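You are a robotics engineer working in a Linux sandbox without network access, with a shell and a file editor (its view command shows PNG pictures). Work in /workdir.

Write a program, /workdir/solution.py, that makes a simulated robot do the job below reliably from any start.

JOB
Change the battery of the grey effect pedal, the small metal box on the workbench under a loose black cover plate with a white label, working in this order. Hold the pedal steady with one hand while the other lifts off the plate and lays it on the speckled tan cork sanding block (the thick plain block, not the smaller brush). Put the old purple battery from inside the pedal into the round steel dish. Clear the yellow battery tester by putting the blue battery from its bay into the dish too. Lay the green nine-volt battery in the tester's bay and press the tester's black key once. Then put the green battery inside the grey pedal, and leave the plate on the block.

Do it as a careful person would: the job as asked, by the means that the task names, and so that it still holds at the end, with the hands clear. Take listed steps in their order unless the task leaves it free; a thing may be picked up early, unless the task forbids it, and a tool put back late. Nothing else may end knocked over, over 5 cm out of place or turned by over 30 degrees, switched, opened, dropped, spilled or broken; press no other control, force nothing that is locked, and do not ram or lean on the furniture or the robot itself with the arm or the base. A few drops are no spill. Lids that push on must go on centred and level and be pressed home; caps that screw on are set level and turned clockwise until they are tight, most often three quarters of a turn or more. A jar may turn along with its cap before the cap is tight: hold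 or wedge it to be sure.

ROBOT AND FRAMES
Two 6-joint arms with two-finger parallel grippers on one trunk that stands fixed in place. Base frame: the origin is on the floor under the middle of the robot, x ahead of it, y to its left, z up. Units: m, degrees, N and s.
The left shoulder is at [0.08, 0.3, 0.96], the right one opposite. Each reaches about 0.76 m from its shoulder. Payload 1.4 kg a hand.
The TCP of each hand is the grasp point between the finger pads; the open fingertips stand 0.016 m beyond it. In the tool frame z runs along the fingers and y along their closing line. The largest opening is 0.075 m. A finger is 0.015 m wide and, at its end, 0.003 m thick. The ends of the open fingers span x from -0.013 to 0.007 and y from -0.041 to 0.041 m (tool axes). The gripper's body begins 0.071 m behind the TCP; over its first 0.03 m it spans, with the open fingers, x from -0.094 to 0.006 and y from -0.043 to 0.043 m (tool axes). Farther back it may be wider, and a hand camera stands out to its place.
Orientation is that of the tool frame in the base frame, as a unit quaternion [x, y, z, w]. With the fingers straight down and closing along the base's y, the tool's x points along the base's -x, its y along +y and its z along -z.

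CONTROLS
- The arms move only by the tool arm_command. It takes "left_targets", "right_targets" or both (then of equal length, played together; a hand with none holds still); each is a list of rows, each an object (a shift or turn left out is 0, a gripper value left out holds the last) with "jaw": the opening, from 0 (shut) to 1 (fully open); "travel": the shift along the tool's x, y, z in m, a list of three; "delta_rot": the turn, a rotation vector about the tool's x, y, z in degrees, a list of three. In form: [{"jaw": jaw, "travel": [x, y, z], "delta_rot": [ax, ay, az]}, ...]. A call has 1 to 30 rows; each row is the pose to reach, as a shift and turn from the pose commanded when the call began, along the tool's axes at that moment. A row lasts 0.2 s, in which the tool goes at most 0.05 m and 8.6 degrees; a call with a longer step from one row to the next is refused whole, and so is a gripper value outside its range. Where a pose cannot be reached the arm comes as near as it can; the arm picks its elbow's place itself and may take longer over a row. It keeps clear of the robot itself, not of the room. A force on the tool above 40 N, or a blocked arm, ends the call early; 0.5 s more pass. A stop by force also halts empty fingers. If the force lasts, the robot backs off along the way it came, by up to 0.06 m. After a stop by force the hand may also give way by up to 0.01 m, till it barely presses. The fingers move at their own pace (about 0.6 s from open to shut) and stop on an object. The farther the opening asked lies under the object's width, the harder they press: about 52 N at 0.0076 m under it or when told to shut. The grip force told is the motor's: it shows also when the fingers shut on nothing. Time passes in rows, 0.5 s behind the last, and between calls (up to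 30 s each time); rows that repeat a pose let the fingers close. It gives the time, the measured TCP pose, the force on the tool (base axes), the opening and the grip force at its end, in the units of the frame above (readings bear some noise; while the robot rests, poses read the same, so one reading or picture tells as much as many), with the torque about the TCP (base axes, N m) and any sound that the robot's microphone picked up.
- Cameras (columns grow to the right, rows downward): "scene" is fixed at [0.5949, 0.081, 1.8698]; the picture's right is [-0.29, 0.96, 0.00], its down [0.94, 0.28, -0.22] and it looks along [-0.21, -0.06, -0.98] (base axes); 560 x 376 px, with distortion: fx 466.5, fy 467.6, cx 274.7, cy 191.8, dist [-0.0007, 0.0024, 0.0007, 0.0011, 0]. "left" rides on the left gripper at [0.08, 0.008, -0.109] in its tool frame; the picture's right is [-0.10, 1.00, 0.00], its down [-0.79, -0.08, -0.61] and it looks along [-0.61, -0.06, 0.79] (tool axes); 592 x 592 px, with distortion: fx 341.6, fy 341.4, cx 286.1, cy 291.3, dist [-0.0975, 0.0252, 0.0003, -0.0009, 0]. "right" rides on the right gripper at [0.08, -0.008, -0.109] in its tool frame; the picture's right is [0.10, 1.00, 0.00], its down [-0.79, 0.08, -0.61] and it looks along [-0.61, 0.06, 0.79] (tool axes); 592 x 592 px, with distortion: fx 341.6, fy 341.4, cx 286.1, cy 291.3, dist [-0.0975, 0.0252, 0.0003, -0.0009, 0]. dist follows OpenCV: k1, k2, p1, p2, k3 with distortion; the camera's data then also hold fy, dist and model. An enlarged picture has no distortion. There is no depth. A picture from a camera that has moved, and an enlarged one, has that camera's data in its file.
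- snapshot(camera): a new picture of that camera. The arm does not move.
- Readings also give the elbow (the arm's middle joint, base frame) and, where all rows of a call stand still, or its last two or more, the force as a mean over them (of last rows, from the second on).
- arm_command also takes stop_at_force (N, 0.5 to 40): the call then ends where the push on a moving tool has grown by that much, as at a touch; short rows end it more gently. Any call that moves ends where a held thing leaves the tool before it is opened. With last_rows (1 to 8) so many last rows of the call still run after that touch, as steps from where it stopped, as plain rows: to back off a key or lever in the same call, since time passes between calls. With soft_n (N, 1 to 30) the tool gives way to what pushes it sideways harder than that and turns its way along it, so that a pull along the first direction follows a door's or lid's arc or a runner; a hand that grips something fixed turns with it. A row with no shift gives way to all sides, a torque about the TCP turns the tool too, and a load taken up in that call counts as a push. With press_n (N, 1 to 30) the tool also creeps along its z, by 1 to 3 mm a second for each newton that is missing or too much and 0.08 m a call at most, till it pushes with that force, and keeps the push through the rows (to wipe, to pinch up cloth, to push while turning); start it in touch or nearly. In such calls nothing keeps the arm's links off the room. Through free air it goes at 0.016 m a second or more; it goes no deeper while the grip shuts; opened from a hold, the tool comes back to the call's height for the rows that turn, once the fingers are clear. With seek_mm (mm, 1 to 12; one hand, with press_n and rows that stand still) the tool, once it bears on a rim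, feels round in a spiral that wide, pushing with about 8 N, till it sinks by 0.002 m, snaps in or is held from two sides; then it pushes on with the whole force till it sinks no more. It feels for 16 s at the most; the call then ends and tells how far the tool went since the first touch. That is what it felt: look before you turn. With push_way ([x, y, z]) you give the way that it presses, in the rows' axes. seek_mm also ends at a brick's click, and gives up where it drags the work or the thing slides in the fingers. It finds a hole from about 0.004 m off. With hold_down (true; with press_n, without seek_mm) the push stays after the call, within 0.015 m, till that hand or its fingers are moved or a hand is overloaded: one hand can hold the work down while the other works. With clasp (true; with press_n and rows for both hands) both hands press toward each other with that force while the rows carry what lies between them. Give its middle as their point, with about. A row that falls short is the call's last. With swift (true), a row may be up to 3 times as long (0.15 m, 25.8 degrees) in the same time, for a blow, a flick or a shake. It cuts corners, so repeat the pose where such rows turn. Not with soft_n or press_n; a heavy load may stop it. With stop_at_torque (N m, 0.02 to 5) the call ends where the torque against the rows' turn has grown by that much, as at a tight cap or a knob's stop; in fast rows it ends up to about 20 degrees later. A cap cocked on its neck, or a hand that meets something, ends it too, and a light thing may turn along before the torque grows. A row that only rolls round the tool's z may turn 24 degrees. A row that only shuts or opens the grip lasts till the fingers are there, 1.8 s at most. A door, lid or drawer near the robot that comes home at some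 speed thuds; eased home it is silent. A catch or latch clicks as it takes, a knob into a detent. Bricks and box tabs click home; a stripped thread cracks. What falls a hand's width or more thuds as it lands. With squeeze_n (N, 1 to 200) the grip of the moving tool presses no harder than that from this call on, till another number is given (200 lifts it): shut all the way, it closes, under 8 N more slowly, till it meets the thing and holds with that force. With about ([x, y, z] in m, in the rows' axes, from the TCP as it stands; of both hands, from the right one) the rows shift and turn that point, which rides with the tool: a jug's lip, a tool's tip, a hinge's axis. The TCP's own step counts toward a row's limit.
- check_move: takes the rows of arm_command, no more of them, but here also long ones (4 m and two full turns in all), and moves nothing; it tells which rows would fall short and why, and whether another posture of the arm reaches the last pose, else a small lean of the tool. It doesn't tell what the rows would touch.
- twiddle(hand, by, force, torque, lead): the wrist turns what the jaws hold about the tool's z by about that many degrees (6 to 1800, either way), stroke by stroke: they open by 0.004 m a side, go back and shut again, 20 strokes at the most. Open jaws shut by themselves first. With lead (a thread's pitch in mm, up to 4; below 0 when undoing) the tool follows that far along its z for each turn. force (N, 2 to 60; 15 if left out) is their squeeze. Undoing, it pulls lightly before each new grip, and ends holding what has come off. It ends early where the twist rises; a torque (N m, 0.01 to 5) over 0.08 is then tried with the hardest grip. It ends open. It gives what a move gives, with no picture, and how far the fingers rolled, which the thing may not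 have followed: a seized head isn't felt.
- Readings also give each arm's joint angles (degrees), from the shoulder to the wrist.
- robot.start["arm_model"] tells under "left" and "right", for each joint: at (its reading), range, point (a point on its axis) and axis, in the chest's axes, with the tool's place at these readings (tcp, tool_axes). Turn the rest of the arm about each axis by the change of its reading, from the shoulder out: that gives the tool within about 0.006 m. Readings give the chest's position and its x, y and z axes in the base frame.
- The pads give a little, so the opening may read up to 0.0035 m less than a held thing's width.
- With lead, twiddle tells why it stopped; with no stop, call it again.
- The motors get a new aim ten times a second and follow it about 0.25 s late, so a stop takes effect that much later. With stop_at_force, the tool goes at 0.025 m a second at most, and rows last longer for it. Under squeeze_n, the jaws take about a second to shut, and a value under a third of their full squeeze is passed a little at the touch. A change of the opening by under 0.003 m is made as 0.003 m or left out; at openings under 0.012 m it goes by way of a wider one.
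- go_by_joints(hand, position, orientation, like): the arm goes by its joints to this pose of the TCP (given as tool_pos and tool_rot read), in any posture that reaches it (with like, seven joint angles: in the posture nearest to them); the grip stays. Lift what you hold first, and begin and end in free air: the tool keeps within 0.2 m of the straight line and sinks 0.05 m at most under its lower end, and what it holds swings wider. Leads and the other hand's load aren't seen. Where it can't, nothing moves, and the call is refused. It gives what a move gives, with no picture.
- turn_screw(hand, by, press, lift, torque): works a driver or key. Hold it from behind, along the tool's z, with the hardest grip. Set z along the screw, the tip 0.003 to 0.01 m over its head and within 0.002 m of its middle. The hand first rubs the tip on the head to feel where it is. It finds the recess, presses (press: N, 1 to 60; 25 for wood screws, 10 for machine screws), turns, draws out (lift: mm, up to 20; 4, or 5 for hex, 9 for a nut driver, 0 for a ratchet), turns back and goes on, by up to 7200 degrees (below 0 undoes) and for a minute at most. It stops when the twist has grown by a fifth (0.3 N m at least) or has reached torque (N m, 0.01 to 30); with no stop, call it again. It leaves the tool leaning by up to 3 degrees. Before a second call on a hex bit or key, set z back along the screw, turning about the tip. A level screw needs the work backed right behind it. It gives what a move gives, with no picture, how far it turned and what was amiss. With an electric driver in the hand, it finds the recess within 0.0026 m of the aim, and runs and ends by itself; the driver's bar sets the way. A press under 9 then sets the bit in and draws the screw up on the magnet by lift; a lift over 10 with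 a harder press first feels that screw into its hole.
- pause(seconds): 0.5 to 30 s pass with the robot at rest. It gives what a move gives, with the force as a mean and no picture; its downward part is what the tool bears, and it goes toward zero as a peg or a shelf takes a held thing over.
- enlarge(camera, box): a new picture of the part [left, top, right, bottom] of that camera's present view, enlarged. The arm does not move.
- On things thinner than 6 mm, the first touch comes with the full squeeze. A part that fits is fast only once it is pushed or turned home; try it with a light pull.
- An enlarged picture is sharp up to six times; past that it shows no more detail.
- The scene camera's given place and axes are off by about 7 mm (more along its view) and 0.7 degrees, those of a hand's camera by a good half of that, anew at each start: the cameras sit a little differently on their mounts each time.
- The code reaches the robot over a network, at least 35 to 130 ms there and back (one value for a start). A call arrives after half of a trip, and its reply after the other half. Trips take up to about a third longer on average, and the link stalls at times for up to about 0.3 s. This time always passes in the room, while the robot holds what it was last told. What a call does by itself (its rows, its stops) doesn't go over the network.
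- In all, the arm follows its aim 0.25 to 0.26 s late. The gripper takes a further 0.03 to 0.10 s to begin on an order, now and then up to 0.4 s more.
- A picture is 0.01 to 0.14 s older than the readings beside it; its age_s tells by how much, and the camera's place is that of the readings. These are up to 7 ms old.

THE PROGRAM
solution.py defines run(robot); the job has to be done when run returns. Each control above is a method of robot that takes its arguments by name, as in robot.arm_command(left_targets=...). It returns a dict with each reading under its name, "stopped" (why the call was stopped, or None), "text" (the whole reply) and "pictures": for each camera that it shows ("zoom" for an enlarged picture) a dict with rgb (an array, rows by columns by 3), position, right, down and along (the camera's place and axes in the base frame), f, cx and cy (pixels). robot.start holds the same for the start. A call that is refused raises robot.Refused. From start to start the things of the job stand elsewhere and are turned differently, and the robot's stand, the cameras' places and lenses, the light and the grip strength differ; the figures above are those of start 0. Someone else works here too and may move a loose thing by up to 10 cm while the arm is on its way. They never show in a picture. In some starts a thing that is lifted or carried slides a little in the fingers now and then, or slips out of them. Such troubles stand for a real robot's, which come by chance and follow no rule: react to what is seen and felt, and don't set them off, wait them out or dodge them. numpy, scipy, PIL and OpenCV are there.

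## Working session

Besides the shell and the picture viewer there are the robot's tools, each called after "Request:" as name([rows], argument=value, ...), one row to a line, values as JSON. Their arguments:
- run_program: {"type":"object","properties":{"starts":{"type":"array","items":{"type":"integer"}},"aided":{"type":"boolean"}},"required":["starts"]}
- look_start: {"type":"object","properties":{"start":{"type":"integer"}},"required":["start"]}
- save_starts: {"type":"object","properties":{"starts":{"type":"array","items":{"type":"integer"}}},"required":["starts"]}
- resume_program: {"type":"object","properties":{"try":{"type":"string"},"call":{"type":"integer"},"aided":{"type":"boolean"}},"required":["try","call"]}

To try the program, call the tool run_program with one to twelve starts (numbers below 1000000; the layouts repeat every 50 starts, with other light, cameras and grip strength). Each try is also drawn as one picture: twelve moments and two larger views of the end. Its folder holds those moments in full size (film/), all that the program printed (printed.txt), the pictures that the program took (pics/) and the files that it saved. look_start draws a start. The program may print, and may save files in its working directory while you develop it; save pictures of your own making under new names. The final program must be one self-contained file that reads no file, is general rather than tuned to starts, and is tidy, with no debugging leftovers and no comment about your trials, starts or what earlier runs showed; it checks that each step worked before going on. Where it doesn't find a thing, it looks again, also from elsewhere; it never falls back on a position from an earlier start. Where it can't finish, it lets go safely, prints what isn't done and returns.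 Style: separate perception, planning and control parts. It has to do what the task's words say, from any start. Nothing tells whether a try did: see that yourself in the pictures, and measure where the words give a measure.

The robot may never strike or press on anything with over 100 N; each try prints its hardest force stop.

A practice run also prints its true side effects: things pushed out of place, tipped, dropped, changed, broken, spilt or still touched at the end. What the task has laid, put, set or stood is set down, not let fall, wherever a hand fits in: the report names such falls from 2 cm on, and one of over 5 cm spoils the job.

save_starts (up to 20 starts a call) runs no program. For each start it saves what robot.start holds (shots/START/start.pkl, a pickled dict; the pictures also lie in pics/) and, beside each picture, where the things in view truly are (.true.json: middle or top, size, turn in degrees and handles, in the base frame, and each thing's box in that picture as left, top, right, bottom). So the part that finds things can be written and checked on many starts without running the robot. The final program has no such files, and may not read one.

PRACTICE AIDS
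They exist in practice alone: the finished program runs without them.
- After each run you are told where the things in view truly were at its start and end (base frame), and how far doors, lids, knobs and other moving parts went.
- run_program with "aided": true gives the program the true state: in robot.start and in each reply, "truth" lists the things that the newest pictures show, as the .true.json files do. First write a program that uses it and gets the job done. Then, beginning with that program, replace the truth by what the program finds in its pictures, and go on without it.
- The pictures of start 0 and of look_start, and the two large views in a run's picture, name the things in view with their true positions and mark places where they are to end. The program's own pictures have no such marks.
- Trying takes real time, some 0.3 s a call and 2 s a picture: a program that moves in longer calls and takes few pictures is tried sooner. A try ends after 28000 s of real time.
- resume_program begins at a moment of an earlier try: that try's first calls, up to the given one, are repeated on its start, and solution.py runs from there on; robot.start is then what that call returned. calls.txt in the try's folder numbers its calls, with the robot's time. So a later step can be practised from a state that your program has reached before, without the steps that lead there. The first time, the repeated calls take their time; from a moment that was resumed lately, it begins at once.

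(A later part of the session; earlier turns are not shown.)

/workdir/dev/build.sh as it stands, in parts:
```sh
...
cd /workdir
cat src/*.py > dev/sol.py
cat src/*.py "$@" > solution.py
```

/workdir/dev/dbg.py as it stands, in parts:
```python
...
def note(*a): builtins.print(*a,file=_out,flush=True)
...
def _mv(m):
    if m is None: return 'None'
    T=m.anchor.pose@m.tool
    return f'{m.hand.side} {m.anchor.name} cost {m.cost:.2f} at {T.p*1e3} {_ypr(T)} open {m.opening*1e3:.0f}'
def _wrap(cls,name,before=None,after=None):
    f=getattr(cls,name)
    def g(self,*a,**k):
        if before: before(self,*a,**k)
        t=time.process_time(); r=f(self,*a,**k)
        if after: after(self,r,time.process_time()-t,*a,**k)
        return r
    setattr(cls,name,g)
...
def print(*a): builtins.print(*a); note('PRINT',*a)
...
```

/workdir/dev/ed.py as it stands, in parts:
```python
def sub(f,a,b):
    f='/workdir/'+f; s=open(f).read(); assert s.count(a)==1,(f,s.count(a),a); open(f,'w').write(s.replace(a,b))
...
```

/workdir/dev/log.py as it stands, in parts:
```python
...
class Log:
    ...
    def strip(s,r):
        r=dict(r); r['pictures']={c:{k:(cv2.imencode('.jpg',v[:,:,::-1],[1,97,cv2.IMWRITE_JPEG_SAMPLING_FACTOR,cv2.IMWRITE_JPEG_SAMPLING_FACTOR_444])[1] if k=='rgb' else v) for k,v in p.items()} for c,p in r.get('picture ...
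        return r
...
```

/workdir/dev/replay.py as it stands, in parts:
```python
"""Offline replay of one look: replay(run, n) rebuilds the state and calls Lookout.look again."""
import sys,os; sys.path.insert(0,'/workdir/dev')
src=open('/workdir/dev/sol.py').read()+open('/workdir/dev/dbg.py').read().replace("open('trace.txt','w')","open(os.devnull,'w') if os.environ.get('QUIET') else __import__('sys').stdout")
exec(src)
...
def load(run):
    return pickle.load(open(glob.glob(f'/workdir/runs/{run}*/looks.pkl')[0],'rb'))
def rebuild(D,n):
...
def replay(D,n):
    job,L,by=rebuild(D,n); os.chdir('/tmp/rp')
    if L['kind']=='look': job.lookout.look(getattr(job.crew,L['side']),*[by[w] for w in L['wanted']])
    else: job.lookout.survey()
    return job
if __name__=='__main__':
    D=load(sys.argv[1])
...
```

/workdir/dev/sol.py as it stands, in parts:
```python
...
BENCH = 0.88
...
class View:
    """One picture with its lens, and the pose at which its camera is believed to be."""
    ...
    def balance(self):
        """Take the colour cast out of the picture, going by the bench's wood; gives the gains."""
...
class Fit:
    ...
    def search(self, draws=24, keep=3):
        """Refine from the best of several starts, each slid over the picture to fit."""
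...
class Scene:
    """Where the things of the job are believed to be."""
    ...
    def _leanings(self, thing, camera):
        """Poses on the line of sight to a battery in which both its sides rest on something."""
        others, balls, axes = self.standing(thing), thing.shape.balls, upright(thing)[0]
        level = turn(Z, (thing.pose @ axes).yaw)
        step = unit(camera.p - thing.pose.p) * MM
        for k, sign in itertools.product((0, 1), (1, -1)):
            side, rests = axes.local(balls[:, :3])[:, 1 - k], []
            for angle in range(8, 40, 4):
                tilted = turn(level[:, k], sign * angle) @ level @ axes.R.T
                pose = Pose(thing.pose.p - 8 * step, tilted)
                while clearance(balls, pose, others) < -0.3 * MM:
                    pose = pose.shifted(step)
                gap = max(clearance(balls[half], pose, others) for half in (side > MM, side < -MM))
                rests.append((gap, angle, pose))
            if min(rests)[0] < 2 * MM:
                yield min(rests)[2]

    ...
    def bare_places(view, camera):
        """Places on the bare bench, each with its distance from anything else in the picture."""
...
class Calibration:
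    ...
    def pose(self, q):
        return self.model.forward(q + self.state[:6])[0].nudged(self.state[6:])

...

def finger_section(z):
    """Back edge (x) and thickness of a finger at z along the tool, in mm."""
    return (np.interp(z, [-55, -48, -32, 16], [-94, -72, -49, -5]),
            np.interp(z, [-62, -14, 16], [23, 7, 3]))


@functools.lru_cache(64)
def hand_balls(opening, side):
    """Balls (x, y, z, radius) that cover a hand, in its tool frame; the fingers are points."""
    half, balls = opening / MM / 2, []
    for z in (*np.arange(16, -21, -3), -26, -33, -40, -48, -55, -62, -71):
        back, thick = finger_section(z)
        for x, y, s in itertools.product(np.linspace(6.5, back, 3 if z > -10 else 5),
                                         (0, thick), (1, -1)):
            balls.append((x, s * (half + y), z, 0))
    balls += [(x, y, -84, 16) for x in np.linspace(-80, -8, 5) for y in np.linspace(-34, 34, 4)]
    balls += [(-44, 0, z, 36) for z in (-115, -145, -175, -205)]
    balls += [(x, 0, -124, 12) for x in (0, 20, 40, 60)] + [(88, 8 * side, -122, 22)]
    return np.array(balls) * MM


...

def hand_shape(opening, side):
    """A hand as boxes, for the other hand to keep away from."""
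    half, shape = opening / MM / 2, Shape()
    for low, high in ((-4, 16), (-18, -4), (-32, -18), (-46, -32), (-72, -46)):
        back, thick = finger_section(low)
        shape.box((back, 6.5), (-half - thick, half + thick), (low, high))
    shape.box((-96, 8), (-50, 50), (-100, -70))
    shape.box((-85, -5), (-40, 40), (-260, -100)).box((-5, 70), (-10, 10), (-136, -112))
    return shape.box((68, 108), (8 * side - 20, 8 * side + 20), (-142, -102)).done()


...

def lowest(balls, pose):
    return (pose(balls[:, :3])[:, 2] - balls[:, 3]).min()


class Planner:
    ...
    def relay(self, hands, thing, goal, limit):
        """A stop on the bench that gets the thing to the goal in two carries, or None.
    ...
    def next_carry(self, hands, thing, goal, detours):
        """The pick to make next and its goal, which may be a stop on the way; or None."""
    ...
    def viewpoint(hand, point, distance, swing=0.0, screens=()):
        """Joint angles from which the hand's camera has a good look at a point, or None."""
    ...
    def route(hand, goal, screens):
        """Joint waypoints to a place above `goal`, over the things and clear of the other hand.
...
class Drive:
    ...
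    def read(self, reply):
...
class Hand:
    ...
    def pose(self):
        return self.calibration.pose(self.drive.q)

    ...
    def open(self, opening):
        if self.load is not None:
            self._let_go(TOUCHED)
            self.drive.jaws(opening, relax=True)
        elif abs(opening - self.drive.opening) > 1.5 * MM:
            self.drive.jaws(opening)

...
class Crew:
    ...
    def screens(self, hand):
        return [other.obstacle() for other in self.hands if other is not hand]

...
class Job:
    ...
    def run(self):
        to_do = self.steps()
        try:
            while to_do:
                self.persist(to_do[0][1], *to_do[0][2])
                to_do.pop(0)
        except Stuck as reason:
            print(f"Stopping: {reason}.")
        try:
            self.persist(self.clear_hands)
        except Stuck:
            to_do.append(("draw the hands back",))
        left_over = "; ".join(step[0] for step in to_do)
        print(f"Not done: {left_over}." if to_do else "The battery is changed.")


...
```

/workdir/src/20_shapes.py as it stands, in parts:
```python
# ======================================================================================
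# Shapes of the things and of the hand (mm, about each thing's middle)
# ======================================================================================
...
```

```bash
cd /workdir; python3 - <<'E'
import sys,re,glob; sys.path.insert(0,'/workdir/dev')
from ed import *
def cut(f,name,deco=''):
    f='/workdir/'+f; s=open(f).read()
    m=re.search(r'^'+re.escape(deco)+r'def '+name+r'\(.*?(?=^\S|\Z)',s,re.S|re.M)
    # continue past the def line itself
    i=m.start(); j=re.compile(r'\n\n\n(?=\S)|\n*\Z').search(s,i); txt=s[i:j.start()]
    open(f,'w').write(s[:i]+s[j.end():]); return txt
parts=[cut('src/40_arm_model.py','finger_section'),cut('src/40_arm_model.py','hand_balls','@functools.lru_cache(64)\n'),cut('src/40_arm_model.py','hand_shape'),
       cut('src/42_grasps.py','upright'),cut('src/42_grasps.py','lowest'),cut('src/40_arm_model.py','clearance')]
s=open('src/20_shapes.py').read().rstrip('\n')
open('src/20_shapes.py','w').write(s+'\n\n\n'+'\n\n\n'.join(parts)+'\n')
sub('src/20_shapes.py','# Shapes of the things and of the hand (mm, about each thing\'s middle)','# Models: the looks and shapes of the things and of the hand (mm, about each thing\'s middle)')
sub('src/20_shapes.py','def lowest(balls, pose):\n','def lowest(balls, pose):\n    """The height of the lowest of the balls carried at `pose`."""\n')
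sub('src/70_job.py','''        except Stuck as reason:
            print(f"Stopping: {reason}.")''','''        except Exception as reason:  # Whatever stops the job, the hands are to let go safely.
            print(f"Stopping: {reason}.")''')
fs=sorted(glob.glob('src/*.py'))
for f in fs:
    s=open(f).read().strip('\n'); open(f,'w').write(s+('\n' if f==fs[-1] else '\n\n\n'))
E
cat >> dev/dbg.py <<'E'
_wrap(Job,'slide_in',lambda j,m,w:note('  slide in',w*1e3))
E
dev/build.sh dev/dbg.py; tail -75 src/20_shapes.py; tail -5 src/40_arm_model.py
cat > dev/t64.py <<'E'
"""Numbers from looks, plans and routes, to compare two versions: t64.py FILE RUN..."""
import sys,os
txt=open('/workdir/dev/replay.py').read().replace('/workdir/dev/sol.py',sys.argv[1]).replace("if __name__=='__main__'","if 0"); exec(txt)
P=builtins.print; np.set_printoptions(precision=3)
for run in sys.argv[2:]:
    D=load(run); LL=[l for l in D['looks'] if 'n' in l]; ns=[l['n'] for l in LL]
    j0,L0,_=rebuild(D,ns[0]); v=View(j0.robot.pic); v.balance(); places=Scene.bare_places(v,v.pose); P(len(places),places[:2])
    for n in ns[::5]:
        job=replay(D,n); s=job.scene; P(n,[t.pose and (t.pose.p*1e3).round(2).tolist() for t in s.things])
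        for h in job.crew.hands:
            q=job.planner.viewpoint(h,np.array([0.45,0.05*h.sign,BENCH]),0.105); P(np.array(job.planner.route(h,q,job.crew.screens(h))).round(2).tolist())
    for n,g,G,a in ((ns[len(ns)//4],'green',InBay,'tester'),(ns[-1],'blue',InPedal,'pedal'),(ns[-1],'green',InBay,'tester')):
        job,L,by=rebuild(D,n); s=job.scene; job.planner.places=places
        for h in job.crew.hands: h.load=None
        r=job.planner.next_carry(job.crew.hands,getattr(s,g),G(s,getattr(s,a)),0); P(r and (_mv(r[0]),r[1].anchor.name))
        r=job.planner.relay(job.crew.hands,getattr(s,g),G(s,getattr(s,a)),np.inf); P(r and r.places)
    P(_mv(min(filter(None,map(job.planner.press,job.crew.hands)),key=lambda m:m.cost)))
E
cd dev; export OMP_NUM_THREADS=1 QUIET=1; (timeout 500 python3 t64.py /workdir/dev/sol_032.py 030_start54 030_start71 > /tmp/o1.txt 2>&1 &  timeout 500 python3 t64.py /workdir/dev/sol.py 030_start54 030_start71 > /tmp/o2.txt 2>&1; wait); wc /tmp/o1.txt /tmp/o2.txt; diff /tmp/o1.txt /tmp/o2.txt | cut -c1-300 | head -20; tail -7 /tmp/o2.txt | cut -c1-200
```

```text
    return shape.box((-24, 24), (-13, 13), (-8.5, 8.5)).done()


def fingers_shape(opening):
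    """The outlines of both fingertips as the hand's camera sees them, in the tool frame."""
    shape = Shape()
    shape.STEP = 1.2
    for s in (1, -1):
        def at(x, y, z):
            return x, s * (opening / MM / 2 + y), z
        for a, b, side in ((at(6.5, 3.2, 13), at(6.5, 6.8, -12), s * Y),
                           (at(6.0, 0.3, 15.8), at(6.0, 2.5, 15.8), Z),
                           (at(5.0, 0, 16), at(-4, 0, 16), -s * Y),
                           (at(-6, 0, 15), at(-28, 0.5, -9), -s * Y)):
            shape.edge(a, b, X, side, "backdrop", 1)
    return shape.done()


def finger_section(z):
    """Back edge (x) and thickness of a finger at z along the tool, in mm."""
    return (np.interp(z, [-55, -48, -32, 16], [-94, -72, -49, -5]),
            np.interp(z, [-62, -14, 16], [23, 7, 3]))


@functools.lru_cache(64)
def hand_balls(opening, side):
    """Balls (x, y, z, radius) that cover a hand, in its tool frame; the fingers are points."""
    half, balls = opening / MM / 2, []
    for z in (*np.arange(16, -21, -3), -26, -33, -40, -48, -55, -62, -71):
        back, thick = finger_section(z)
        for x, y, s in itertools.product(np.linspace(6.5, back, 3 if z > -10 else 5),
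                                         (0, thick), (1, -1)):
            balls.append((x, s * (half + y), z, 0))
    balls += [(x, y, -84, 16) for x in np.linspace(-80, -8, 5) for y in np.linspace(-34, 34, 4)]
    balls += [(-44, 0, z, 36) for z in (-115, -145, -175, -205)]
    balls += [(x, 0, -124, 12) for x in (0, 20, 40, 60)] + [(88, 8 * side, -122, 22)]
    return np.array(balls) * MM


def hand_shape(opening, side):
    """A hand as boxes, for the other hand to keep away from."""
    half, shape = opening / MM / 2, Shape()
    for low, high in ((-4, 16), (-18, -4), (-32, -18), (-46, -32), (-72, -46)):
        back, thick = finger_section(low)
        shape.box((back, 6.5), (-half - thick, half + thick), (low, high))
    shape.box((-96, 8), (-50, 50), (-100, -70))
    shape.box((-85, -5), (-40, 40), (-260, -100)).box((-5, 70), (-10, 10), (-136, -112))
    return shape.box((68, 108), (8 * side - 20, 8 * side + 20), (-142, -102)).done()


def upright(thing):
    """A turn that renames the thing's axes so that z points up, and its half sizes then."""
    up = int(np.argmax(np.abs(thing.pose.R[2])))
    order = [(up + 1) % 3, (up + 2) % 3, up]
    R = np.eye(3)[:, order] * ([1, 1, 1] if thing.pose.R[2, up] > 0 else [1, -1, -1])
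    return Pose(R=R), thing.shape.extent[order]


def lowest(balls, pose):
    """The height of the lowest of the balls carried at `pose`."""
    return (pose(balls[:, :3])[:, 2] - balls[:, 3]).min()


def clearance(balls, pose, things, cap=0.03, floor=True):
    """The least gap between balls carried at `pose` and the things or the bench."""
    points, radii = pose(balls[:, :3]), balls[:, 3]
    gap = min(cap, (points[:, 2] - radii).min() - BENCH) if floor else cap
    for thing in things:
        local = thing.pose.local(points)
        near = (np.abs(local) < thing.shape.extent + (radii + gap)[:, None]).all(1)
        if gap > 0 and near.any():
            gap = min(gap, (thing.shape.distance(local[near]) - radii[near]).min())
    return gap


        q = middle + wrap(self.at + self.signs * (angles - self.zero) - middle)
        margin = np.minimum(q - self.limits[:, 0], self.limits[:, 1] - q).min(1)
        return q, np.minimum(margin, -excess * 600)


   97  2149 16266 /tmp/o1.txt
   97  2149 16266 /tmp/o2.txt
  194  4298 32532 total
('right green battery cost 2.13 at [ 374.202 -178.446  907.625] yaw 128 pitch -10 roll -0 open 40', 'tester')
[(np.float64(0.3233071068922677), array([ 0.36, -0.26]), 240)]
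('left blue battery cost 2.76 at [476.23  165.51  916.807] yaw -61 pitch 25 roll -0 open 68', 'pedal')
[(0, array([0.408, 0.252]), 330)]
('right green battery cost 2.54 at [443.342 -36.124 924.238] yaw 89 pitch 25 roll -0 open 35', 'tester')
[(0, array([ 0.568, -0.212]), 210)]
right tester cost 0.11 at [ 441.652 -246.248  927.886] yaw 0 pitch 10 roll -0 open 0
```

Request:
run_program(starts=[84,85,86,87,88,89,100,101,102,103,104,105], aided=true)

```text
start 84: the program ran to its end; ended at 308 s after 173 calls; force stops 0; side effects: none; picture: runs/033_start84/film.png
truly, at the start (base frame, m): grey effect pedal middle [0.47, -0.02, 0.904], turned 0.0 degrees; pedal base plate middle [0.445, -0.014, 0.929], turned 0.0 degrees; sanding block middle [0.398, 0.175, 0.895], turned 112.0 degrees; old nine-volt battery middle [0.498, -0.021, 0.904], turned -90.0 degrees; steel parts dish middle [0.55, 0.15, 0.901], turned -90.0 degrees; blue nine-volt battery middle [0.502, -0.175, 0.902], turned -90.0 degrees; green nine-volt battery middle [0.429, -0.186, 0.888], turned 153.0 degrees; tester bay top [0.502, -0.173, 0.894], turned -90.0 degrees; battery test key middle [0.502, -0.235, 0.909], slid to -0.0 (shut 0.0, open 0.002); battery tester middle [0.52, -0.2, 0.893], turned -90.0 degrees; pot holding block middle [0.675, 0.305, 0.895], turned -90.0 degrees; desoldering wick middle [0.691, 0.164, 0.884], turned -20.0 degrees; scorched soldering board middle [0.715, 0.315, 0.883], turned -90.0 degrees; top bench drawer middle [0.535, -0.62, 0.76], slid to 0.0 (shut 0.0, open 0.36); red plectrum middle [0.664, 0.095, 0.881], turned -60.0 degrees; spare guitar neck middle [0.678, -0.459, 0.89], turned -90.0 degrees
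truly, at the end (base frame, m): grey effect pedal middle [0.47, -0.02, 0.904], turned -1.0 degrees; pedal base plate middle [0.399, 0.175, 0.911], turned -68.0 degrees; sanding block middle [0.398, 0.175, 0.895], turned 112.0 degrees; old nine-volt battery middle [0.554, 0.176, 0.902], turned 3.0 degrees; steel parts dish middle [0.55, 0.15, 0.901], turned -90.0 degrees; blue nine-volt battery middle [0.554, 0.128, 0.902], turned -30.0 degrees; green nine-volt battery middle [0.499, -0.021, 0.904], turned -91.0 degrees; tester bay top [0.503, -0.173, 0.894], turned -89.0 degrees; battery test key middle [0.503, -0.235, 0.909], slid to -0.0 (shut 0.0, open 0.002); battery tester middle [0.52, -0.199, 0.893], turned -89.0 degrees; grey pedal jack middle [0.446, -0.058, 0.902], turned to 0.0 degrees (shut 0.0, open 8.0); volume pot middle [0.675, 0.32, 0.903], turned -90.0 degrees; pot holding block middle [0.675, 0.305, 0.895], turned -90.0 degrees; red hookup wire middle [0.675, 0.288, 0.908], turned -90.0 degrees
truly, parts that move: battery test key slides from 0 (shut) to 2 (open) mm: -0 at the start, -0 to 2 on the way, -0 at the end; top bench drawer slides from 0 (shut) to 360 (open) mm: 0 at the start, 0 to 0 on the way, 0 at the end; grey pedal jack turns from 0 (shut) to 8 (open) degrees: 0 at the start, 0 to 0 on the way, 0 at the end
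The battery is changed.
real time 479

start 85: the program ran to its end; ended at 398 s after 227 calls; force stops 0; side effects: none; picture: runs/033_start85/film.png
truly, at the start (base frame, m): grey effect pedal middle [0.52, -0.02, 0.904], turned 0.0 degrees; pedal base plate middle [0.495, -0.014, 0.929], turned 0.0 degrees; sanding block middle [0.478, 0.258, 0.895], turned 88.0 degrees; old nine-volt battery middle [0.548, -0.021, 0.904], turned -90.0 degrees; steel parts dish middle [0.6, 0.15, 0.901], turned -90.0 degrees; blue nine-volt battery middle [0.552, -0.175, 0.902], turned -90.0 degrees; green nine-volt battery middle [0.407, -0.166, 0.888], turned 103.0 degrees; tester bay top [0.552, -0.173, 0.894], turned -90.0 degrees; battery test key middle [0.552, -0.235, 0.909], slid to -0.0 (shut 0.0, open 0.002); battery tester middle [0.57, -0.2, 0.893], turned -90.0 degrees; grey pedal jack middle [0.496, -0.059, 0.902], turned to 0.0 degrees (shut 0.0, open 8.0); pot holding block middle [0.725, 0.305, 0.895], turned -90.0 degrees; red hookup wire middle [0.725, 0.288, 0.908], turned -90.0 degrees; desoldering wick middle [0.741, 0.164, 0.884], turned -20.0 degrees; top bench drawer middle [0.585, -0.62, 0.76], slid to 0.0 (shut 0.0, open 0.36)
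truly, at the end (base frame, m): grey effect pedal middle [0.52, -0.021, 0.904], turned 1.0 degrees; pedal base plate middle [0.481, 0.255, 0.911], turned -92.0 degrees; old nine-volt battery middle [0.604, 0.124, 0.902], turned 0.0 degrees; steel parts dish middle [0.6, 0.15, 0.901], turned -90.0 degrees; blue nine-volt battery middle [0.603, 0.175, 0.902], turned 0.0 degrees; green nine-volt battery middle [0.548, -0.022, 0.904], turned -96.0 degrees; tester bay top [0.554, -0.173, 0.894], turned -89.0 degrees; battery test key middle [0.555, -0.234, 0.909], slid to -0.0 (shut 0.0, open 0.002); battery tester middle [0.573, -0.199, 0.893], turned -89.0 degrees; grey pedal jack middle [0.496, -0.06, 0.902], turned to 0.0 degrees (shut 0.0, open 8.0)
truly, parts that move: battery test key slides from 0 (shut) to 2 (open) mm: -0 at the start, -0 to 2 on the way, -0 at the end; grey pedal jack turns from 0 (shut) to 8 (open) degrees: 0 at the start, 0 to 0 on the way, 0 at the end; top bench drawer slides from 0 (shut) to 360 (open) mm: 0 at the start, 0 to 0 on the way, 0 at the end
Trying again: the purple battery slipped out of the left hand.
The battery is changed.
real time 562

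start 86: the program ran to its end; ended at 320 s after 173 calls; force stops 0; side effects: none; picture: runs/033_start86/film.png
truly, at the start (base frame, m): grey effect pedal middle [0.47, -0.02, 0.904], turned 0.0 degrees; pedal base plate middle [0.445, -0.014, 0.929], turned 0.0 degrees; sanding block middle [0.405, 0.171, 0.895], turned 128.0 degrees; old nine-volt battery middle [0.498, -0.021, 0.904], turned -90.0 degrees; steel parts dish middle [0.55, 0.15, 0.901], turned -90.0 degrees; blue nine-volt battery middle [0.502, -0.175, 0.902], turned -90.0 degrees; green nine-volt battery middle [0.408, -0.181, 0.888], turned -148.0 degrees; tester bay top [0.502, -0.173, 0.894], turned -90.0 degrees; battery test key middle [0.502, -0.235, 0.909], slid to -0.0 (shut 0.0, open 0.002); battery tester middle [0.52, -0.2, 0.893], turned -90.0 degrees; pot holding block middle [0.675, 0.305, 0.895], turned -90.0 degrees; volume pot middle [0.675, 0.32, 0.903], turned -90.0 degrees; red hookup wire middle [0.675, 0.288, 0.908], turned -90.0 degrees; desoldering wick middle [0.691, 0.164, 0.884], turned -20.0 degrees; scorched soldering board middle [0.715, 0.315, 0.883], turned -90.0 degrees; top bench drawer middle [0.535, -0.62, 0.76], slid to 0.0 (shut 0.0, open 0.36)
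truly, at the end (base frame, m): grey effect pedal middle [0.47, -0.021, 0.904], turned 0.0 degrees; pedal base plate middle [0.4, 0.18, 0.911], turned -53.0 degrees; sanding block middle [0.405, 0.171, 0.895], turned 127.0 degrees; old nine-volt battery middle [0.57, 0.131, 0.902], turned 28.0 degrees; steel parts dish middle [0.55, 0.15, 0.901], turned -90.0 degrees; blue nine-volt battery middle [0.531, 0.156, 0.902], turned -150.0 degrees; green nine-volt battery middle [0.501, -0.02, 0.904], turned -89.0 degrees; tester bay top [0.501, -0.173, 0.894], turned -90.0 degrees; battery test key middle [0.501, -0.234, 0.909], slid to -0.0 (shut 0.0, open 0.002); battery tester middle [0.519, -0.199, 0.893], turned -90.0 degrees; grey pedal jack middle [0.446, -0.059, 0.902], turned to 0.0 degrees (shut 0.0, open 8.0); volume pot middle [0.675, 0.32, 0.903], turned -90.0 degrees
truly, parts that move: battery test key slides from 0 (shut) to 2 (open) mm: -0 at the start, -0 to 2 on the way, -0 at the end; top bench drawer slides from 0 (shut) to 360 (open) mm: 0 at the start, 0 to 0 on the way, 0 at the end; grey pedal jack turns from 0 (shut) to 8 (open) degrees: 0 at the start, 0 to 0 on the way, 0 at the end
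Trying again: the green battery is not where it was.
The battery is changed.
real time 512

start 87: the program ran to its end; ended at 369 s after 211 calls; force stops 0; side effects: none; picture: runs/033_start87/film.png
truly, at the start (base frame, m): grey effect pedal middle [0.52, 0.03, 0.904], turned 0.0 degrees; pedal base plate middle [0.495, 0.036, 0.929], turned 0.0 degrees; sanding block middle [0.435, 0.199, 0.895], turned -169.0 degrees; old nine-volt battery middle [0.548, 0.029, 0.904], turned -90.0 degrees; steel parts dish middle [0.6, 0.2, 0.901], turned -90.0 degrees; blue nine-volt battery middle [0.552, -0.125, 0.902], turned -90.0 degrees; green nine-volt battery middle [0.469, -0.079, 0.888], turned -149.0 degrees; tester bay top [0.552, -0.123, 0.894], turned -90.0 degrees; battery test key middle [0.552, -0.185, 0.909], slid to -0.0 (shut 0.0, open 0.002); battery tester middle [0.57, -0.15, 0.893], turned -90.0 degrees; top bench drawer middle [0.585, -0.57, 0.76], slid to 0.0 (shut 0.0, open 0.36); pot holding block middle [0.725, 0.355, 0.895], turned -90.0 degrees; red hookup wire middle [0.725, 0.338, 0.908], turned -90.0 degrees; volume pot middle [0.725, 0.37, 0.903], turned -90.0 degrees; desoldering wick middle [0.741, 0.214, 0.884], turned -20.0 degrees; red plectrum middle [0.714, 0.145, 0.881], turned -60.0 degrees
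truly, at the end (base frame, m): grey effect pedal middle [0.519, 0.03, 0.904], turned 1.0 degrees; pedal base plate middle [0.444, 0.2, 0.911], turned 12.0 degrees; sanding block middle [0.435, 0.199, 0.895], turned -169.0 degrees; old nine-volt battery middle [0.588, 0.181, 0.902], turned -30.0 degrees; steel parts dish middle [0.6, 0.2, 0.901], turned -90.0 degrees; blue nine-volt battery middle [0.62, 0.219, 0.902], turned -30.0 degrees; green nine-volt battery middle [0.552, 0.031, 0.904], turned -89.0 degrees; tester bay top [0.554, -0.124, 0.894], turned -90.0 degrees; battery test key middle [0.554, -0.185, 0.909], slid to -0.0 (shut 0.0, open 0.002); battery tester middle [0.572, -0.15, 0.893], turned -90.0 degrees; grey pedal jack middle [0.496, -0.009, 0.902], turned to 0.0 degrees (shut 0.0, open 8.0)
truly, parts that move: battery test key slides from 0 (shut) to 2 (open) mm: -0 at the start, -0 to 2 on the way, -0 at the end; top bench drawer slides from 0 (shut) to 360 (open) mm: 0 at the start, 0 to 0 on the way, 0 at the end; grey pedal jack turns from 0 (shut) to 8 (open) degrees: 0 at the start, 0 to 0 on the way, 0 at the end
The battery is changed.
real time 576

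start 88: the program ran to its end; ended at 414 s after 221 calls; force stops 0; side effects: none; picture: runs/033_start88/film.png
truly, at the start (base frame, m): grey effect pedal middle [0.52, 0.03, 0.904], turned 0.0 degrees; pedal base plate middle [0.495, 0.036, 0.929], turned 0.0 degrees; sanding block middle [0.433, 0.187, 0.895], turned 96.0 degrees; old nine-volt battery middle [0.548, 0.029, 0.904], turned -90.0 degrees; steel parts dish middle [0.592, 0.225, 0.901], turned 87.0 degrees; blue nine-volt battery middle [0.552, -0.125, 0.902], turned -90.0 degrees; green nine-volt battery middle [0.415, -0.037, 0.888], turned 147.0 degrees; tester bay top [0.552, -0.123, 0.894], turned -90.0 degrees; battery test key middle [0.552, -0.185, 0.909], slid to -0.0 (shut 0.0, open 0.002); battery tester middle [0.57, -0.15, 0.893], turned -90.0 degrees; grey pedal jack middle [0.496, -0.009, 0.902], turned to 0.0 degrees (shut 0.0, open 8.0); top bench drawer middle [0.585, -0.57, 0.76], slid to 0.0 (shut 0.0, open 0.36); pot holding block middle [0.725, 0.355, 0.895], turned -90.0 degrees; red hookup wire middle [0.725, 0.338, 0.908], turned -90.0 degrees; volume pot middle [0.725, 0.37, 0.903], turned -90.0 degrees; desoldering wick middle [0.741, 0.214, 0.884], turned -20.0 degrees
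truly, at the end (base frame, m): grey effect pedal middle [0.519, 0.029, 0.904], turned 2.0 degrees; pedal base plate middle [0.473, 0.244, 0.911], turned -83.0 degrees; old nine-volt battery middle [0.615, 0.242, 0.902], turned -30.0 degrees; steel parts dish middle [0.592, 0.225, 0.901], turned 87.0 degrees; blue nine-volt battery middle [0.575, 0.207, 0.902], turned -60.0 degrees; green nine-volt battery middle [0.549, 0.031, 0.904], turned -88.0 degrees; tester bay top [0.556, -0.122, 0.894], turned -91.0 degrees; battery test key middle [0.555, -0.184, 0.909], slid to -0.0 (shut 0.0, open 0.002); battery tester middle [0.573, -0.149, 0.893], turned -91.0 degrees; grey pedal jack middle [0.496, -0.01, 0.902], turned to 0.0 degrees (shut 0.0, open 8.0)
truly, parts that move: battery test key slides from 0 (shut) to 2 (open) mm: -0 at the start, -0 to 2 on the way, -0 at the end; grey pedal jack turns from 0 (shut) to 8 (open) degrees: 0 at the start, 0 to 0 on the way, 0 at the end; top bench drawer slides from 0 (shut) to 360 (open) mm: 0 at the start, 0 to 0 on the way, 0 at the end
Trying again: the block is not where it was.
The battery is changed.
real time 614

start 89: the program ran to its end; ended at 456 s after 209 calls; force stops 0; side effects: nine volt on the floor; nine volt was dropped, not set down; blue nine-volt battery was let fall 88 cm into its place; picture: runs/033_start89/film.png
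truly, at the start (base frame, m): grey effect pedal middle [0.52, -0.07, 0.904], turned 0.0 degrees; pedal base plate middle [0.495, -0.064, 0.929], turned 0.0 degrees; sanding block middle [0.44, 0.051, 0.895], turned 75.0 degrees; old nine-volt battery middle [0.548, -0.071, 0.904], turned -90.0 degrees; steel parts dish middle [0.6, 0.1, 0.901], turned -90.0 degrees; blue nine-volt battery middle [0.552, -0.225, 0.902], turned -90.0 degrees; green nine-volt battery middle [0.475, -0.144, 0.888], turned 179.0 degrees; tester bay top [0.552, -0.223, 0.894], turned -90.0 degrees; battery test key middle [0.552, -0.285, 0.909], slid to -0.0 (shut 0.0, open 0.002); battery tester middle [0.57, -0.25, 0.893], turned -90.0 degrees; grey pedal jack middle [0.496, -0.109, 0.902], turned to 0.0 degrees (shut 0.0, open 8.0); volume pot middle [0.725, 0.27, 0.903], turned -90.0 degrees; pot holding block middle [0.725, 0.255, 0.895], turned -90.0 degrees; red hookup wire middle [0.725, 0.238, 0.908], turned -90.0 degrees
truly, at the end (base frame, m): grey effect pedal middle [0.52, -0.071, 0.904], turned 0.0 degrees; pedal base plate middle [0.44, 0.048, 0.911], turned -107.0 degrees; sanding block middle [0.44, 0.051, 0.895], turned 75.0 degrees; old nine-volt battery middle [0.591, 0.089, 0.902], turned -150.0 degrees; steel parts dish middle [0.6, 0.1, 0.901], turned -90.0 degrees; blue nine-volt battery middle [0.342, -0.203, 0.008], turned -145.0 degrees; green nine-volt battery middle [0.475, -0.144, 0.888], turned 179.0 degrees; tester bay top [0.554, -0.225, 0.894], turned -90.0 degrees; battery test key middle [0.553, -0.286, 0.909], slid to -0.0 (shut 0.0, open 0.002); grey pedal jack middle [0.496, -0.109, 0.902], turned to 0.0 degrees (shut 0.0, open 8.0); battery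 tester middle [0.571, -0.251, 0.893], turned -90.0 degrees
truly, parts that move: battery test key slides from 0 (shut) to 2 (open) mm: -0 at the start, -0 to -0 on the way, -0 at the end; grey pedal jack turns from 0 (shut) to 8 (open) degrees: 0 at the start, 0 to 0 on the way, 0 at the end; case latch wing turns from 0 (shut) to 180 (open) degrees: 0 at the start, 0 to 0 on the way, 0 at the end
Trying again: the purple battery slipped out of the right hand.
Stopping: the blue battery cannot be found.
Not done: put the blue battery into the dish; test the green battery; put the green battery into the pedal; check the result.
real time 624

start 100: the program ran to its end; ended at 419 s after 242 calls; force stops 0; side effects: none; picture: runs/033_start100/film.png
truly, at the start (base frame, m): grey effect pedal middle [0.52, 0.03, 0.904], turned 0.0 degrees; pedal base plate middle [0.495, 0.036, 0.929], turned 0.0 degrees; sanding block middle [0.441, 0.136, 0.895], turned -158.0 degrees; old nine-volt battery middle [0.548, 0.029, 0.904], turned -90.0 degrees; steel parts dish middle [0.6, 0.2, 0.901], turned -90.0 degrees; blue nine-volt battery middle [0.552, -0.125, 0.902], turned -90.0 degrees; green nine-volt battery middle [0.449, -0.07, 0.888], turned 104.0 degrees; tester bay top [0.552, -0.123, 0.894], turned -90.0 degrees; battery test key middle [0.552, -0.185, 0.909], slid to -0.0 (shut 0.0, open 0.002); battery tester middle [0.57, -0.15, 0.893], turned -90.0 degrees; top bench drawer middle [0.585, -0.57, 0.76], slid to 0.0 (shut 0.0, open 0.36); red plectrum middle [0.714, 0.145, 0.881], turned -60.0 degrees; spare guitar neck middle [0.728, -0.409, 0.89], turned -90.0 degrees; blue plectrum middle [0.71, 0.109, 0.881], turned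 10.0 degrees
truly, at the end (base frame, m): grey effect pedal middle [0.52, 0.027, 0.904], turned 0.0 degrees; pedal base plate middle [0.445, 0.138, 0.911], turned 22.0 degrees; old nine-volt battery middle [0.582, 0.182, 0.902], turned -32.0 degrees; steel parts dish middle [0.6, 0.2, 0.901], turned -90.0 degrees; blue nine-volt battery middle [0.625, 0.215, 0.902], turned -33.0 degrees; green nine-volt battery middle [0.548, 0.027, 0.904], turned -89.0 degrees; tester bay top [0.557, -0.123, 0.894], turned -88.0 degrees; battery test key middle [0.559, -0.184, 0.909], slid to -0.0 (shut 0.0, open 0.002); battery tester middle [0.575, -0.149, 0.893], turned -88.0 degrees; grey pedal jack middle [0.496, -0.011, 0.902], turned to 0.0 degrees (shut 0.0, open 8.0)
truly, parts that move: battery test key slides from 0 (shut) to 2 (open) mm: -0 at the start, -0 to 2 on the way, -0 at the end; top bench drawer slides from 0 (shut) to 360 (open) mm: 0 at the start, 0 to 0 on the way, 0 at the end; grey pedal jack turns from 0 (shut) to 8 (open) degrees: 0 at the start, 0 to 0 on the way, 0 at the end
Trying again: the green battery is not where it was.
The battery is changed.
real time 602

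start 101: the program ran to its end; ended at 353 s after 192 calls; force stops 0; side effects: none; picture: runs/033_start101/film.png
truly, at the start (base frame, m): grey effect pedal middle [0.52, 0.03, 0.904], turned 0.0 degrees; pedal base plate middle [0.495, 0.036, 0.929], turned 0.0 degrees; sanding block middle [0.443, 0.144, 0.895], turned -88.0 degrees; old nine-volt battery middle [0.548, 0.029, 0.904], turned -90.0 degrees; steel parts dish middle [0.599, 0.186, 0.901], turned 175.0 degrees; blue nine-volt battery middle [0.552, -0.125, 0.902], turned -90.0 degrees; green nine-volt battery middle [0.444, -0.04, 0.888], turned 23.0 degrees; tester bay top [0.552, -0.123, 0.894], turned -90.0 degrees; battery test key middle [0.552, -0.185, 0.909], slid to -0.0 (shut 0.0, open 0.002); battery tester middle [0.57, -0.15, 0.893], turned -90.0 degrees; top bench drawer middle [0.585, -0.57, 0.76], slid to 0.0 (shut 0.0, open 0.36); pot holding block middle [0.725, 0.355, 0.895], turned -90.0 degrees; red hookup wire middle [0.725, 0.338, 0.908], turned -90.0 degrees; volume pot middle [0.725, 0.37, 0.903], turned -90.0 degrees; desoldering wick middle [0.741, 0.214, 0.884], turned -20.0 degrees; red plectrum middle [0.714, 0.145, 0.881], turned -60.0 degrees
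truly, at the end (base frame, m): grey effect pedal middle [0.519, 0.028, 0.904], turned 1.0 degrees; pedal base plate middle [0.445, 0.14, 0.911], turned -87.0 degrees; old nine-volt battery middle [0.602, 0.16, 0.902], turned 1.0 degrees; steel parts dish middle [0.599, 0.186, 0.901], turned 175.0 degrees; blue nine-volt battery middle [0.603, 0.21, 0.902], turned 0.0 degrees; green nine-volt battery middle [0.548, 0.029, 0.904], turned -87.0 degrees; tester bay top [0.555, -0.124, 0.894], turned -90.0 degrees; battery test key middle [0.555, -0.185, 0.909], slid to -0.0 (shut 0.0, open 0.002); battery tester middle [0.573, -0.15, 0.893], turned -90.0 degrees; grey pedal jack middle [0.496, -0.012, 0.902], turned to 0.0 degrees (shut 0.0, open 8.0)
truly, parts that move: battery test key slides from 0 (shut) to 2 (open) mm: -0 at the start, -0 to 2 on the way, -0 at the end; top bench drawer slides from 0 (shut) to 360 (open) mm: 0 at the start, 0 to 0 on the way, 0 at the end; grey pedal jack turns from 0 (shut) to 8 (open) degrees: 0 at the start, 0 to 0 on the way, 0 at the end
The battery is changed.
real time 549

start 102: the program ran to its end; ended at 347 s after 197 calls; force stops 0; side effects: none; picture: runs/033_start102/film.png
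truly, at the start (base frame, m): grey effect pedal middle [0.47, -0.02, 0.904], turned 0.0 degrees; pedal base plate middle [0.445, -0.014, 0.929], turned 0.0 degrees; sanding block middle [0.416, 0.176, 0.895], turned 104.0 degrees; old nine-volt battery middle [0.498, -0.021, 0.904], turned -90.0 degrees; steel parts dish middle [0.55, 0.15, 0.901], turned -90.0 degrees; blue nine-volt battery middle [0.502, -0.175, 0.902], turned -90.0 degrees; green nine-volt battery middle [0.415, -0.108, 0.888], turned -141.0 degrees; tester bay top [0.502, -0.173, 0.894], turned -90.0 degrees; battery test key middle [0.502, -0.235, 0.909], slid to -0.0 (shut 0.0, open 0.002); battery tester middle [0.52, -0.2, 0.893], turned -90.0 degrees; grey pedal jack middle [0.446, -0.059, 0.902], turned to 0.0 degrees (shut 0.0, open 8.0); scorched soldering board middle [0.715, 0.315, 0.883], turned -90.0 degrees; top bench drawer middle [0.535, -0.62, 0.76], slid to 0.0 (shut 0.0, open 0.36); red plectrum middle [0.664, 0.095, 0.881], turned -60.0 degrees; spare guitar neck middle [0.678, -0.459, 0.89], turned -90.0 degrees; blue plectrum middle [0.66, 0.059, 0.881], turned 10.0 degrees
truly, at the end (base frame, m): grey effect pedal middle [0.47, -0.021, 0.904], turned 0.0 degrees; pedal base plate middle [0.415, 0.178, 0.911], turned -76.0 degrees; sanding block middle [0.416, 0.176, 0.895], turned 104.0 degrees; old nine-volt battery middle [0.569, 0.168, 0.902], turned -61.0 degrees; steel parts dish middle [0.55, 0.15, 0.901], turned -90.0 degrees; blue nine-volt battery middle [0.536, 0.137, 0.902], turned -60.0 degrees; green nine-volt battery middle [0.499, -0.019, 0.904], turned -90.0 degrees; tester bay top [0.504, -0.173, 0.894], turned -90.0 degrees; battery test key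 middle [0.503, -0.234, 0.909], slid to -0.0 (shut 0.0, open 0.002); battery tester middle [0.522, -0.199, 0.893], turned -90.0 degrees; grey pedal jack middle [0.446, -0.06, 0.902], turned to 0.0 degrees (shut 0.0, open 8.0); volume pot middle [0.675, 0.32, 0.903], turned -90.0 degrees; pot holding block middle [0.675, 0.305, 0.895], turned -90.0 degrees; red hookup wire middle [0.675, 0.288, 0.908], turned -90.0 degrees
truly, parts that move: battery test key slides from 0 (shut) to 2 (open) mm: -0 at the start, -0 to 2 on the way, -0 at the end; grey pedal jack turns from 0 (shut) to 8 (open) degrees: 0 at the start, 0 to 0 on the way, 0 at the end; top bench drawer slides from 0 (shut) to 360 (open) mm: 0 at the start, 0 to 0 on the way, 0 at the end
The battery is changed.
real time 531

start 103: the program ran to its end; ended at 418 s after 241 calls; force stops 0; side effects: none; picture: runs/033_start103/film.png
truly, at the start (base frame, m): grey effect pedal middle [0.52, 0.03, 0.904], turned 0.0 degrees; pedal base plate middle [0.495, 0.036, 0.929], turned 0.0 degrees; sanding block middle [0.474, 0.165, 0.895], turned -94.0 degrees; old nine-volt battery middle [0.548, 0.029, 0.904], turned -90.0 degrees; steel parts dish middle [0.6, 0.2, 0.901], turned -90.0 degrees; blue nine-volt battery middle [0.552, -0.125, 0.902], turned -90.0 degrees; green nine-volt battery middle [0.423, -0.05, 0.888], turned -5.0 degrees; tester bay top [0.552, -0.123, 0.894], turned -90.0 degrees; battery test key middle [0.552, -0.185, 0.909], slid to -0.0 (shut 0.0, open 0.002); battery tester middle [0.57, -0.15, 0.893], turned -90.0 degrees; top bench drawer middle [0.585, -0.57, 0.76], slid to 0.0 (shut 0.0, open 0.36); pot holding block middle [0.725, 0.355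, 0.895], turned -90.0 degrees; desoldering wick middle [0.741, 0.214, 0.884], turned -20.0 degrees; red plectrum middle [0.714, 0.145, 0.881], turned -60.0 degrees; spare guitar neck middle [0.728, -0.409, 0.89], turned -90.0 degrees; blue plectrum middle [0.71, 0.109, 0.881], turned 10.0 degrees
truly, at the end (base frame, m): grey effect pedal middle [0.521, 0.028, 0.904], turned -1.0 degrees; pedal base plate middle [0.474, 0.161, 0.911], turned -93.0 degrees; sanding block middle [0.474, 0.165, 0.895], turned -94.0 degrees; old nine-volt battery middle [0.604, 0.173, 0.902], turned 0.0 degrees; steel parts dish middle [0.6, 0.2, 0.901], turned -90.0 degrees; blue nine-volt battery middle [0.604, 0.225, 0.902], turned 0.0 degrees; green nine-volt battery middle [0.55, 0.029, 0.904], turned -89.0 degrees; tester bay top [0.556, -0.123, 0.894], turned -90.0 degrees; battery test key middle [0.555, -0.185, 0.909], slid to -0.0 (shut 0.0, open 0.002); battery tester middle [0.573, -0.15, 0.893], turned -90.0 degrees; grey pedal jack middle [0.496, -0.01, 0.902], turned to 0.0 degrees (shut 0.0, open 8.0)
truly, parts that move: battery test key slides from 0 (shut) to 2 (open) mm: -0 at the start, -0 to 2 on the way, -0 at the end; top bench drawer slides from 0 (shut) to 360 (open) mm: 0 at the start, 0 to 0 on the way, 0 at the end; grey pedal jack turns from 0 (shut) to 8 (open) degrees: 0 at the start, 0 to 0 on the way, 0 at the end
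Trying again: the block is not where it was.
Trying again: the green battery slipped out of the right hand.
Trying again: the green battery slipped out of the right hand.
The battery is changed.
real time 587

start 104: the program ran to its end; ended at 339 s after 207 calls; force stops 0; side effects: none; picture: runs/033_start104/film.png
truly, at the start (base frame, m): grey effect pedal middle [0.52, -0.07, 0.904], turned 0.0 degrees; pedal base plate middle [0.495, -0.064, 0.929], turned 0.0 degrees; sanding block middle [0.44, 0.068, 0.895], turned -122.0 degrees; old nine-volt battery middle [0.548, -0.071, 0.904], turned -90.0 degrees; steel parts dish middle [0.591, 0.1, 0.901], turned -83.0 degrees; blue nine-volt battery middle [0.552, -0.225, 0.902], turned -90.0 degrees; green nine-volt battery middle [0.485, -0.183, 0.888], turned 0.0 degrees; tester bay top [0.552, -0.223, 0.894], turned -90.0 degrees; battery test key middle [0.552, -0.285, 0.909], slid to -0.0 (shut 0.0, open 0.002); battery tester middle [0.57, -0.25, 0.893], turned -90.0 degrees; grey pedal jack middle [0.496, -0.109, 0.902], turned to 0.0 degrees (shut 0.0, open 8.0); volume pot middle [0.725, 0.27, 0.903], turned -90.0 degrees; pot holding block middle [0.725, 0.255, 0.895], turned -90.0 degrees; red hookup wire middle [0.725, 0.238, 0.908], turned -90.0 degrees
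truly, at the end (base frame, m): grey effect pedal middle [0.519, -0.072, 0.904], turned 2.0 degrees; pedal base plate middle [0.445, 0.066, 0.911], turned -31.0 degrees; sanding block middle [0.44, 0.068, 0.895], turned -122.0 degrees; old nine-volt battery middle [0.581, 0.087, 0.902], turned -149.0 degrees; steel parts dish middle [0.591, 0.1, 0.901], turned -83.0 degrees; blue nine-volt battery middle [0.572, 0.118, 0.902], turned -149.0 degrees; green nine-volt battery middle [0.547, -0.072, 0.904], turned -87.0 degrees; tester bay top [0.554, -0.222, 0.894], turned -91.0 degrees; battery test key middle [0.552, -0.284, 0.909], slid to -0.0 (shut 0.0, open 0.002); battery tester middle [0.571, -0.249, 0.893], turned -91.0 degrees; grey pedal jack middle [0.497, -0.112, 0.902], turned to 0.0 degrees (shut 0.0, open 8.0)
truly, parts that move: battery test key slides from 0 (shut) to 2 (open) mm: -0 at the start, -0 to 2 on the way, -0 at the end; grey pedal jack turns from 0 (shut) to 8 (open) degrees: 0 at the start, 0 to 0 on the way, 0 at the end
The battery is changed.
real time 540

start 105: the program ran to its end; ended at 274 s after 166 calls; force stops 0; side effects: none; picture: runs/033_start105/film.png
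truly, at the start (base frame, m): grey effect pedal middle [0.47, -0.07, 0.904], turned 0.0 degrees; pedal base plate middle [0.445, -0.064, 0.929], turned 0.0 degrees; sanding block middle [0.399, 0.032, 0.895], turned 161.0 degrees; old nine-volt battery middle [0.498, -0.071, 0.904], turned -90.0 degrees; steel parts dish middle [0.55, 0.1, 0.901], turned -90.0 degrees; blue nine-volt battery middle [0.502, -0.225, 0.902], turned -90.0 degrees; green nine-volt battery middle [0.403, -0.219, 0.888], turned 6.0 degrees; tester bay top [0.502, -0.223, 0.894], turned -90.0 degrees; battery test key middle [0.502, -0.285, 0.909], slid to -0.0 (shut 0.0, open 0.002); battery tester middle [0.52, -0.25, 0.893], turned -90.0 degrees; grey pedal jack middle [0.446, -0.109, 0.902], turned to 0.0 degrees (shut 0.0, open 8.0); volume pot middle [0.675, 0.27, 0.903], turned -90.0 degrees; pot holding block middle [0.675, 0.255, 0.895], turned -90.0 degrees; red hookup wire middle [0.675, 0.238, 0.908], turned -90.0 degrees; scorched soldering board middle [0.715, 0.265, 0.883], turned -90.0 degrees; desoldering wick middle [0.691, 0.114, 0.884], turned -20.0 degrees
truly, at the end (base frame, m): grey effect pedal middle [0.471, -0.07, 0.904], turned -1.0 degrees; pedal base plate middle [0.404, 0.029, 0.911], turned -20.0 degrees; sanding block middle [0.399, 0.032, 0.895], turned 161.0 degrees; old nine-volt battery middle [0.534, 0.083, 0.902], turned -150.0 degrees; steel parts dish middle [0.55, 0.1, 0.901], turned -90.0 degrees; blue nine-volt battery middle [0.535, 0.122, 0.902], turned -151.0 degrees; green nine-volt battery middle [0.502, -0.071, 0.904], turned -90.0 degrees; tester bay top [0.5, -0.223, 0.894], turned -90.0 degrees; battery test key middle [0.5, -0.285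, 0.909], slid to -0.0 (shut 0.0, open 0.002); battery tester middle [0.518, -0.25, 0.893], turned -90.0 degrees; grey pedal jack middle [0.446, -0.108, 0.902], turned to 0.0 degrees (shut 0.0, open 8.0); volume pot middle [0.675, 0.27, 0.903], turned -90.0 degrees; pot holding block middle [0.675, 0.255, 0.895], turned -90.0 degrees; red hookup wire middle [0.675, 0.238, 0.908], turned -90.0 degrees
truly, parts that move: battery test key slides from 0 (shut) to 2 (open) mm: -0 at the start, -0 to 2 on the way, -0 at the end; grey pedal jack turns from 0 (shut) to 8 (open) degrees: 0 at the start, 0 to 0 on the way, 0 at the end
The battery is changed.
real time 453
```

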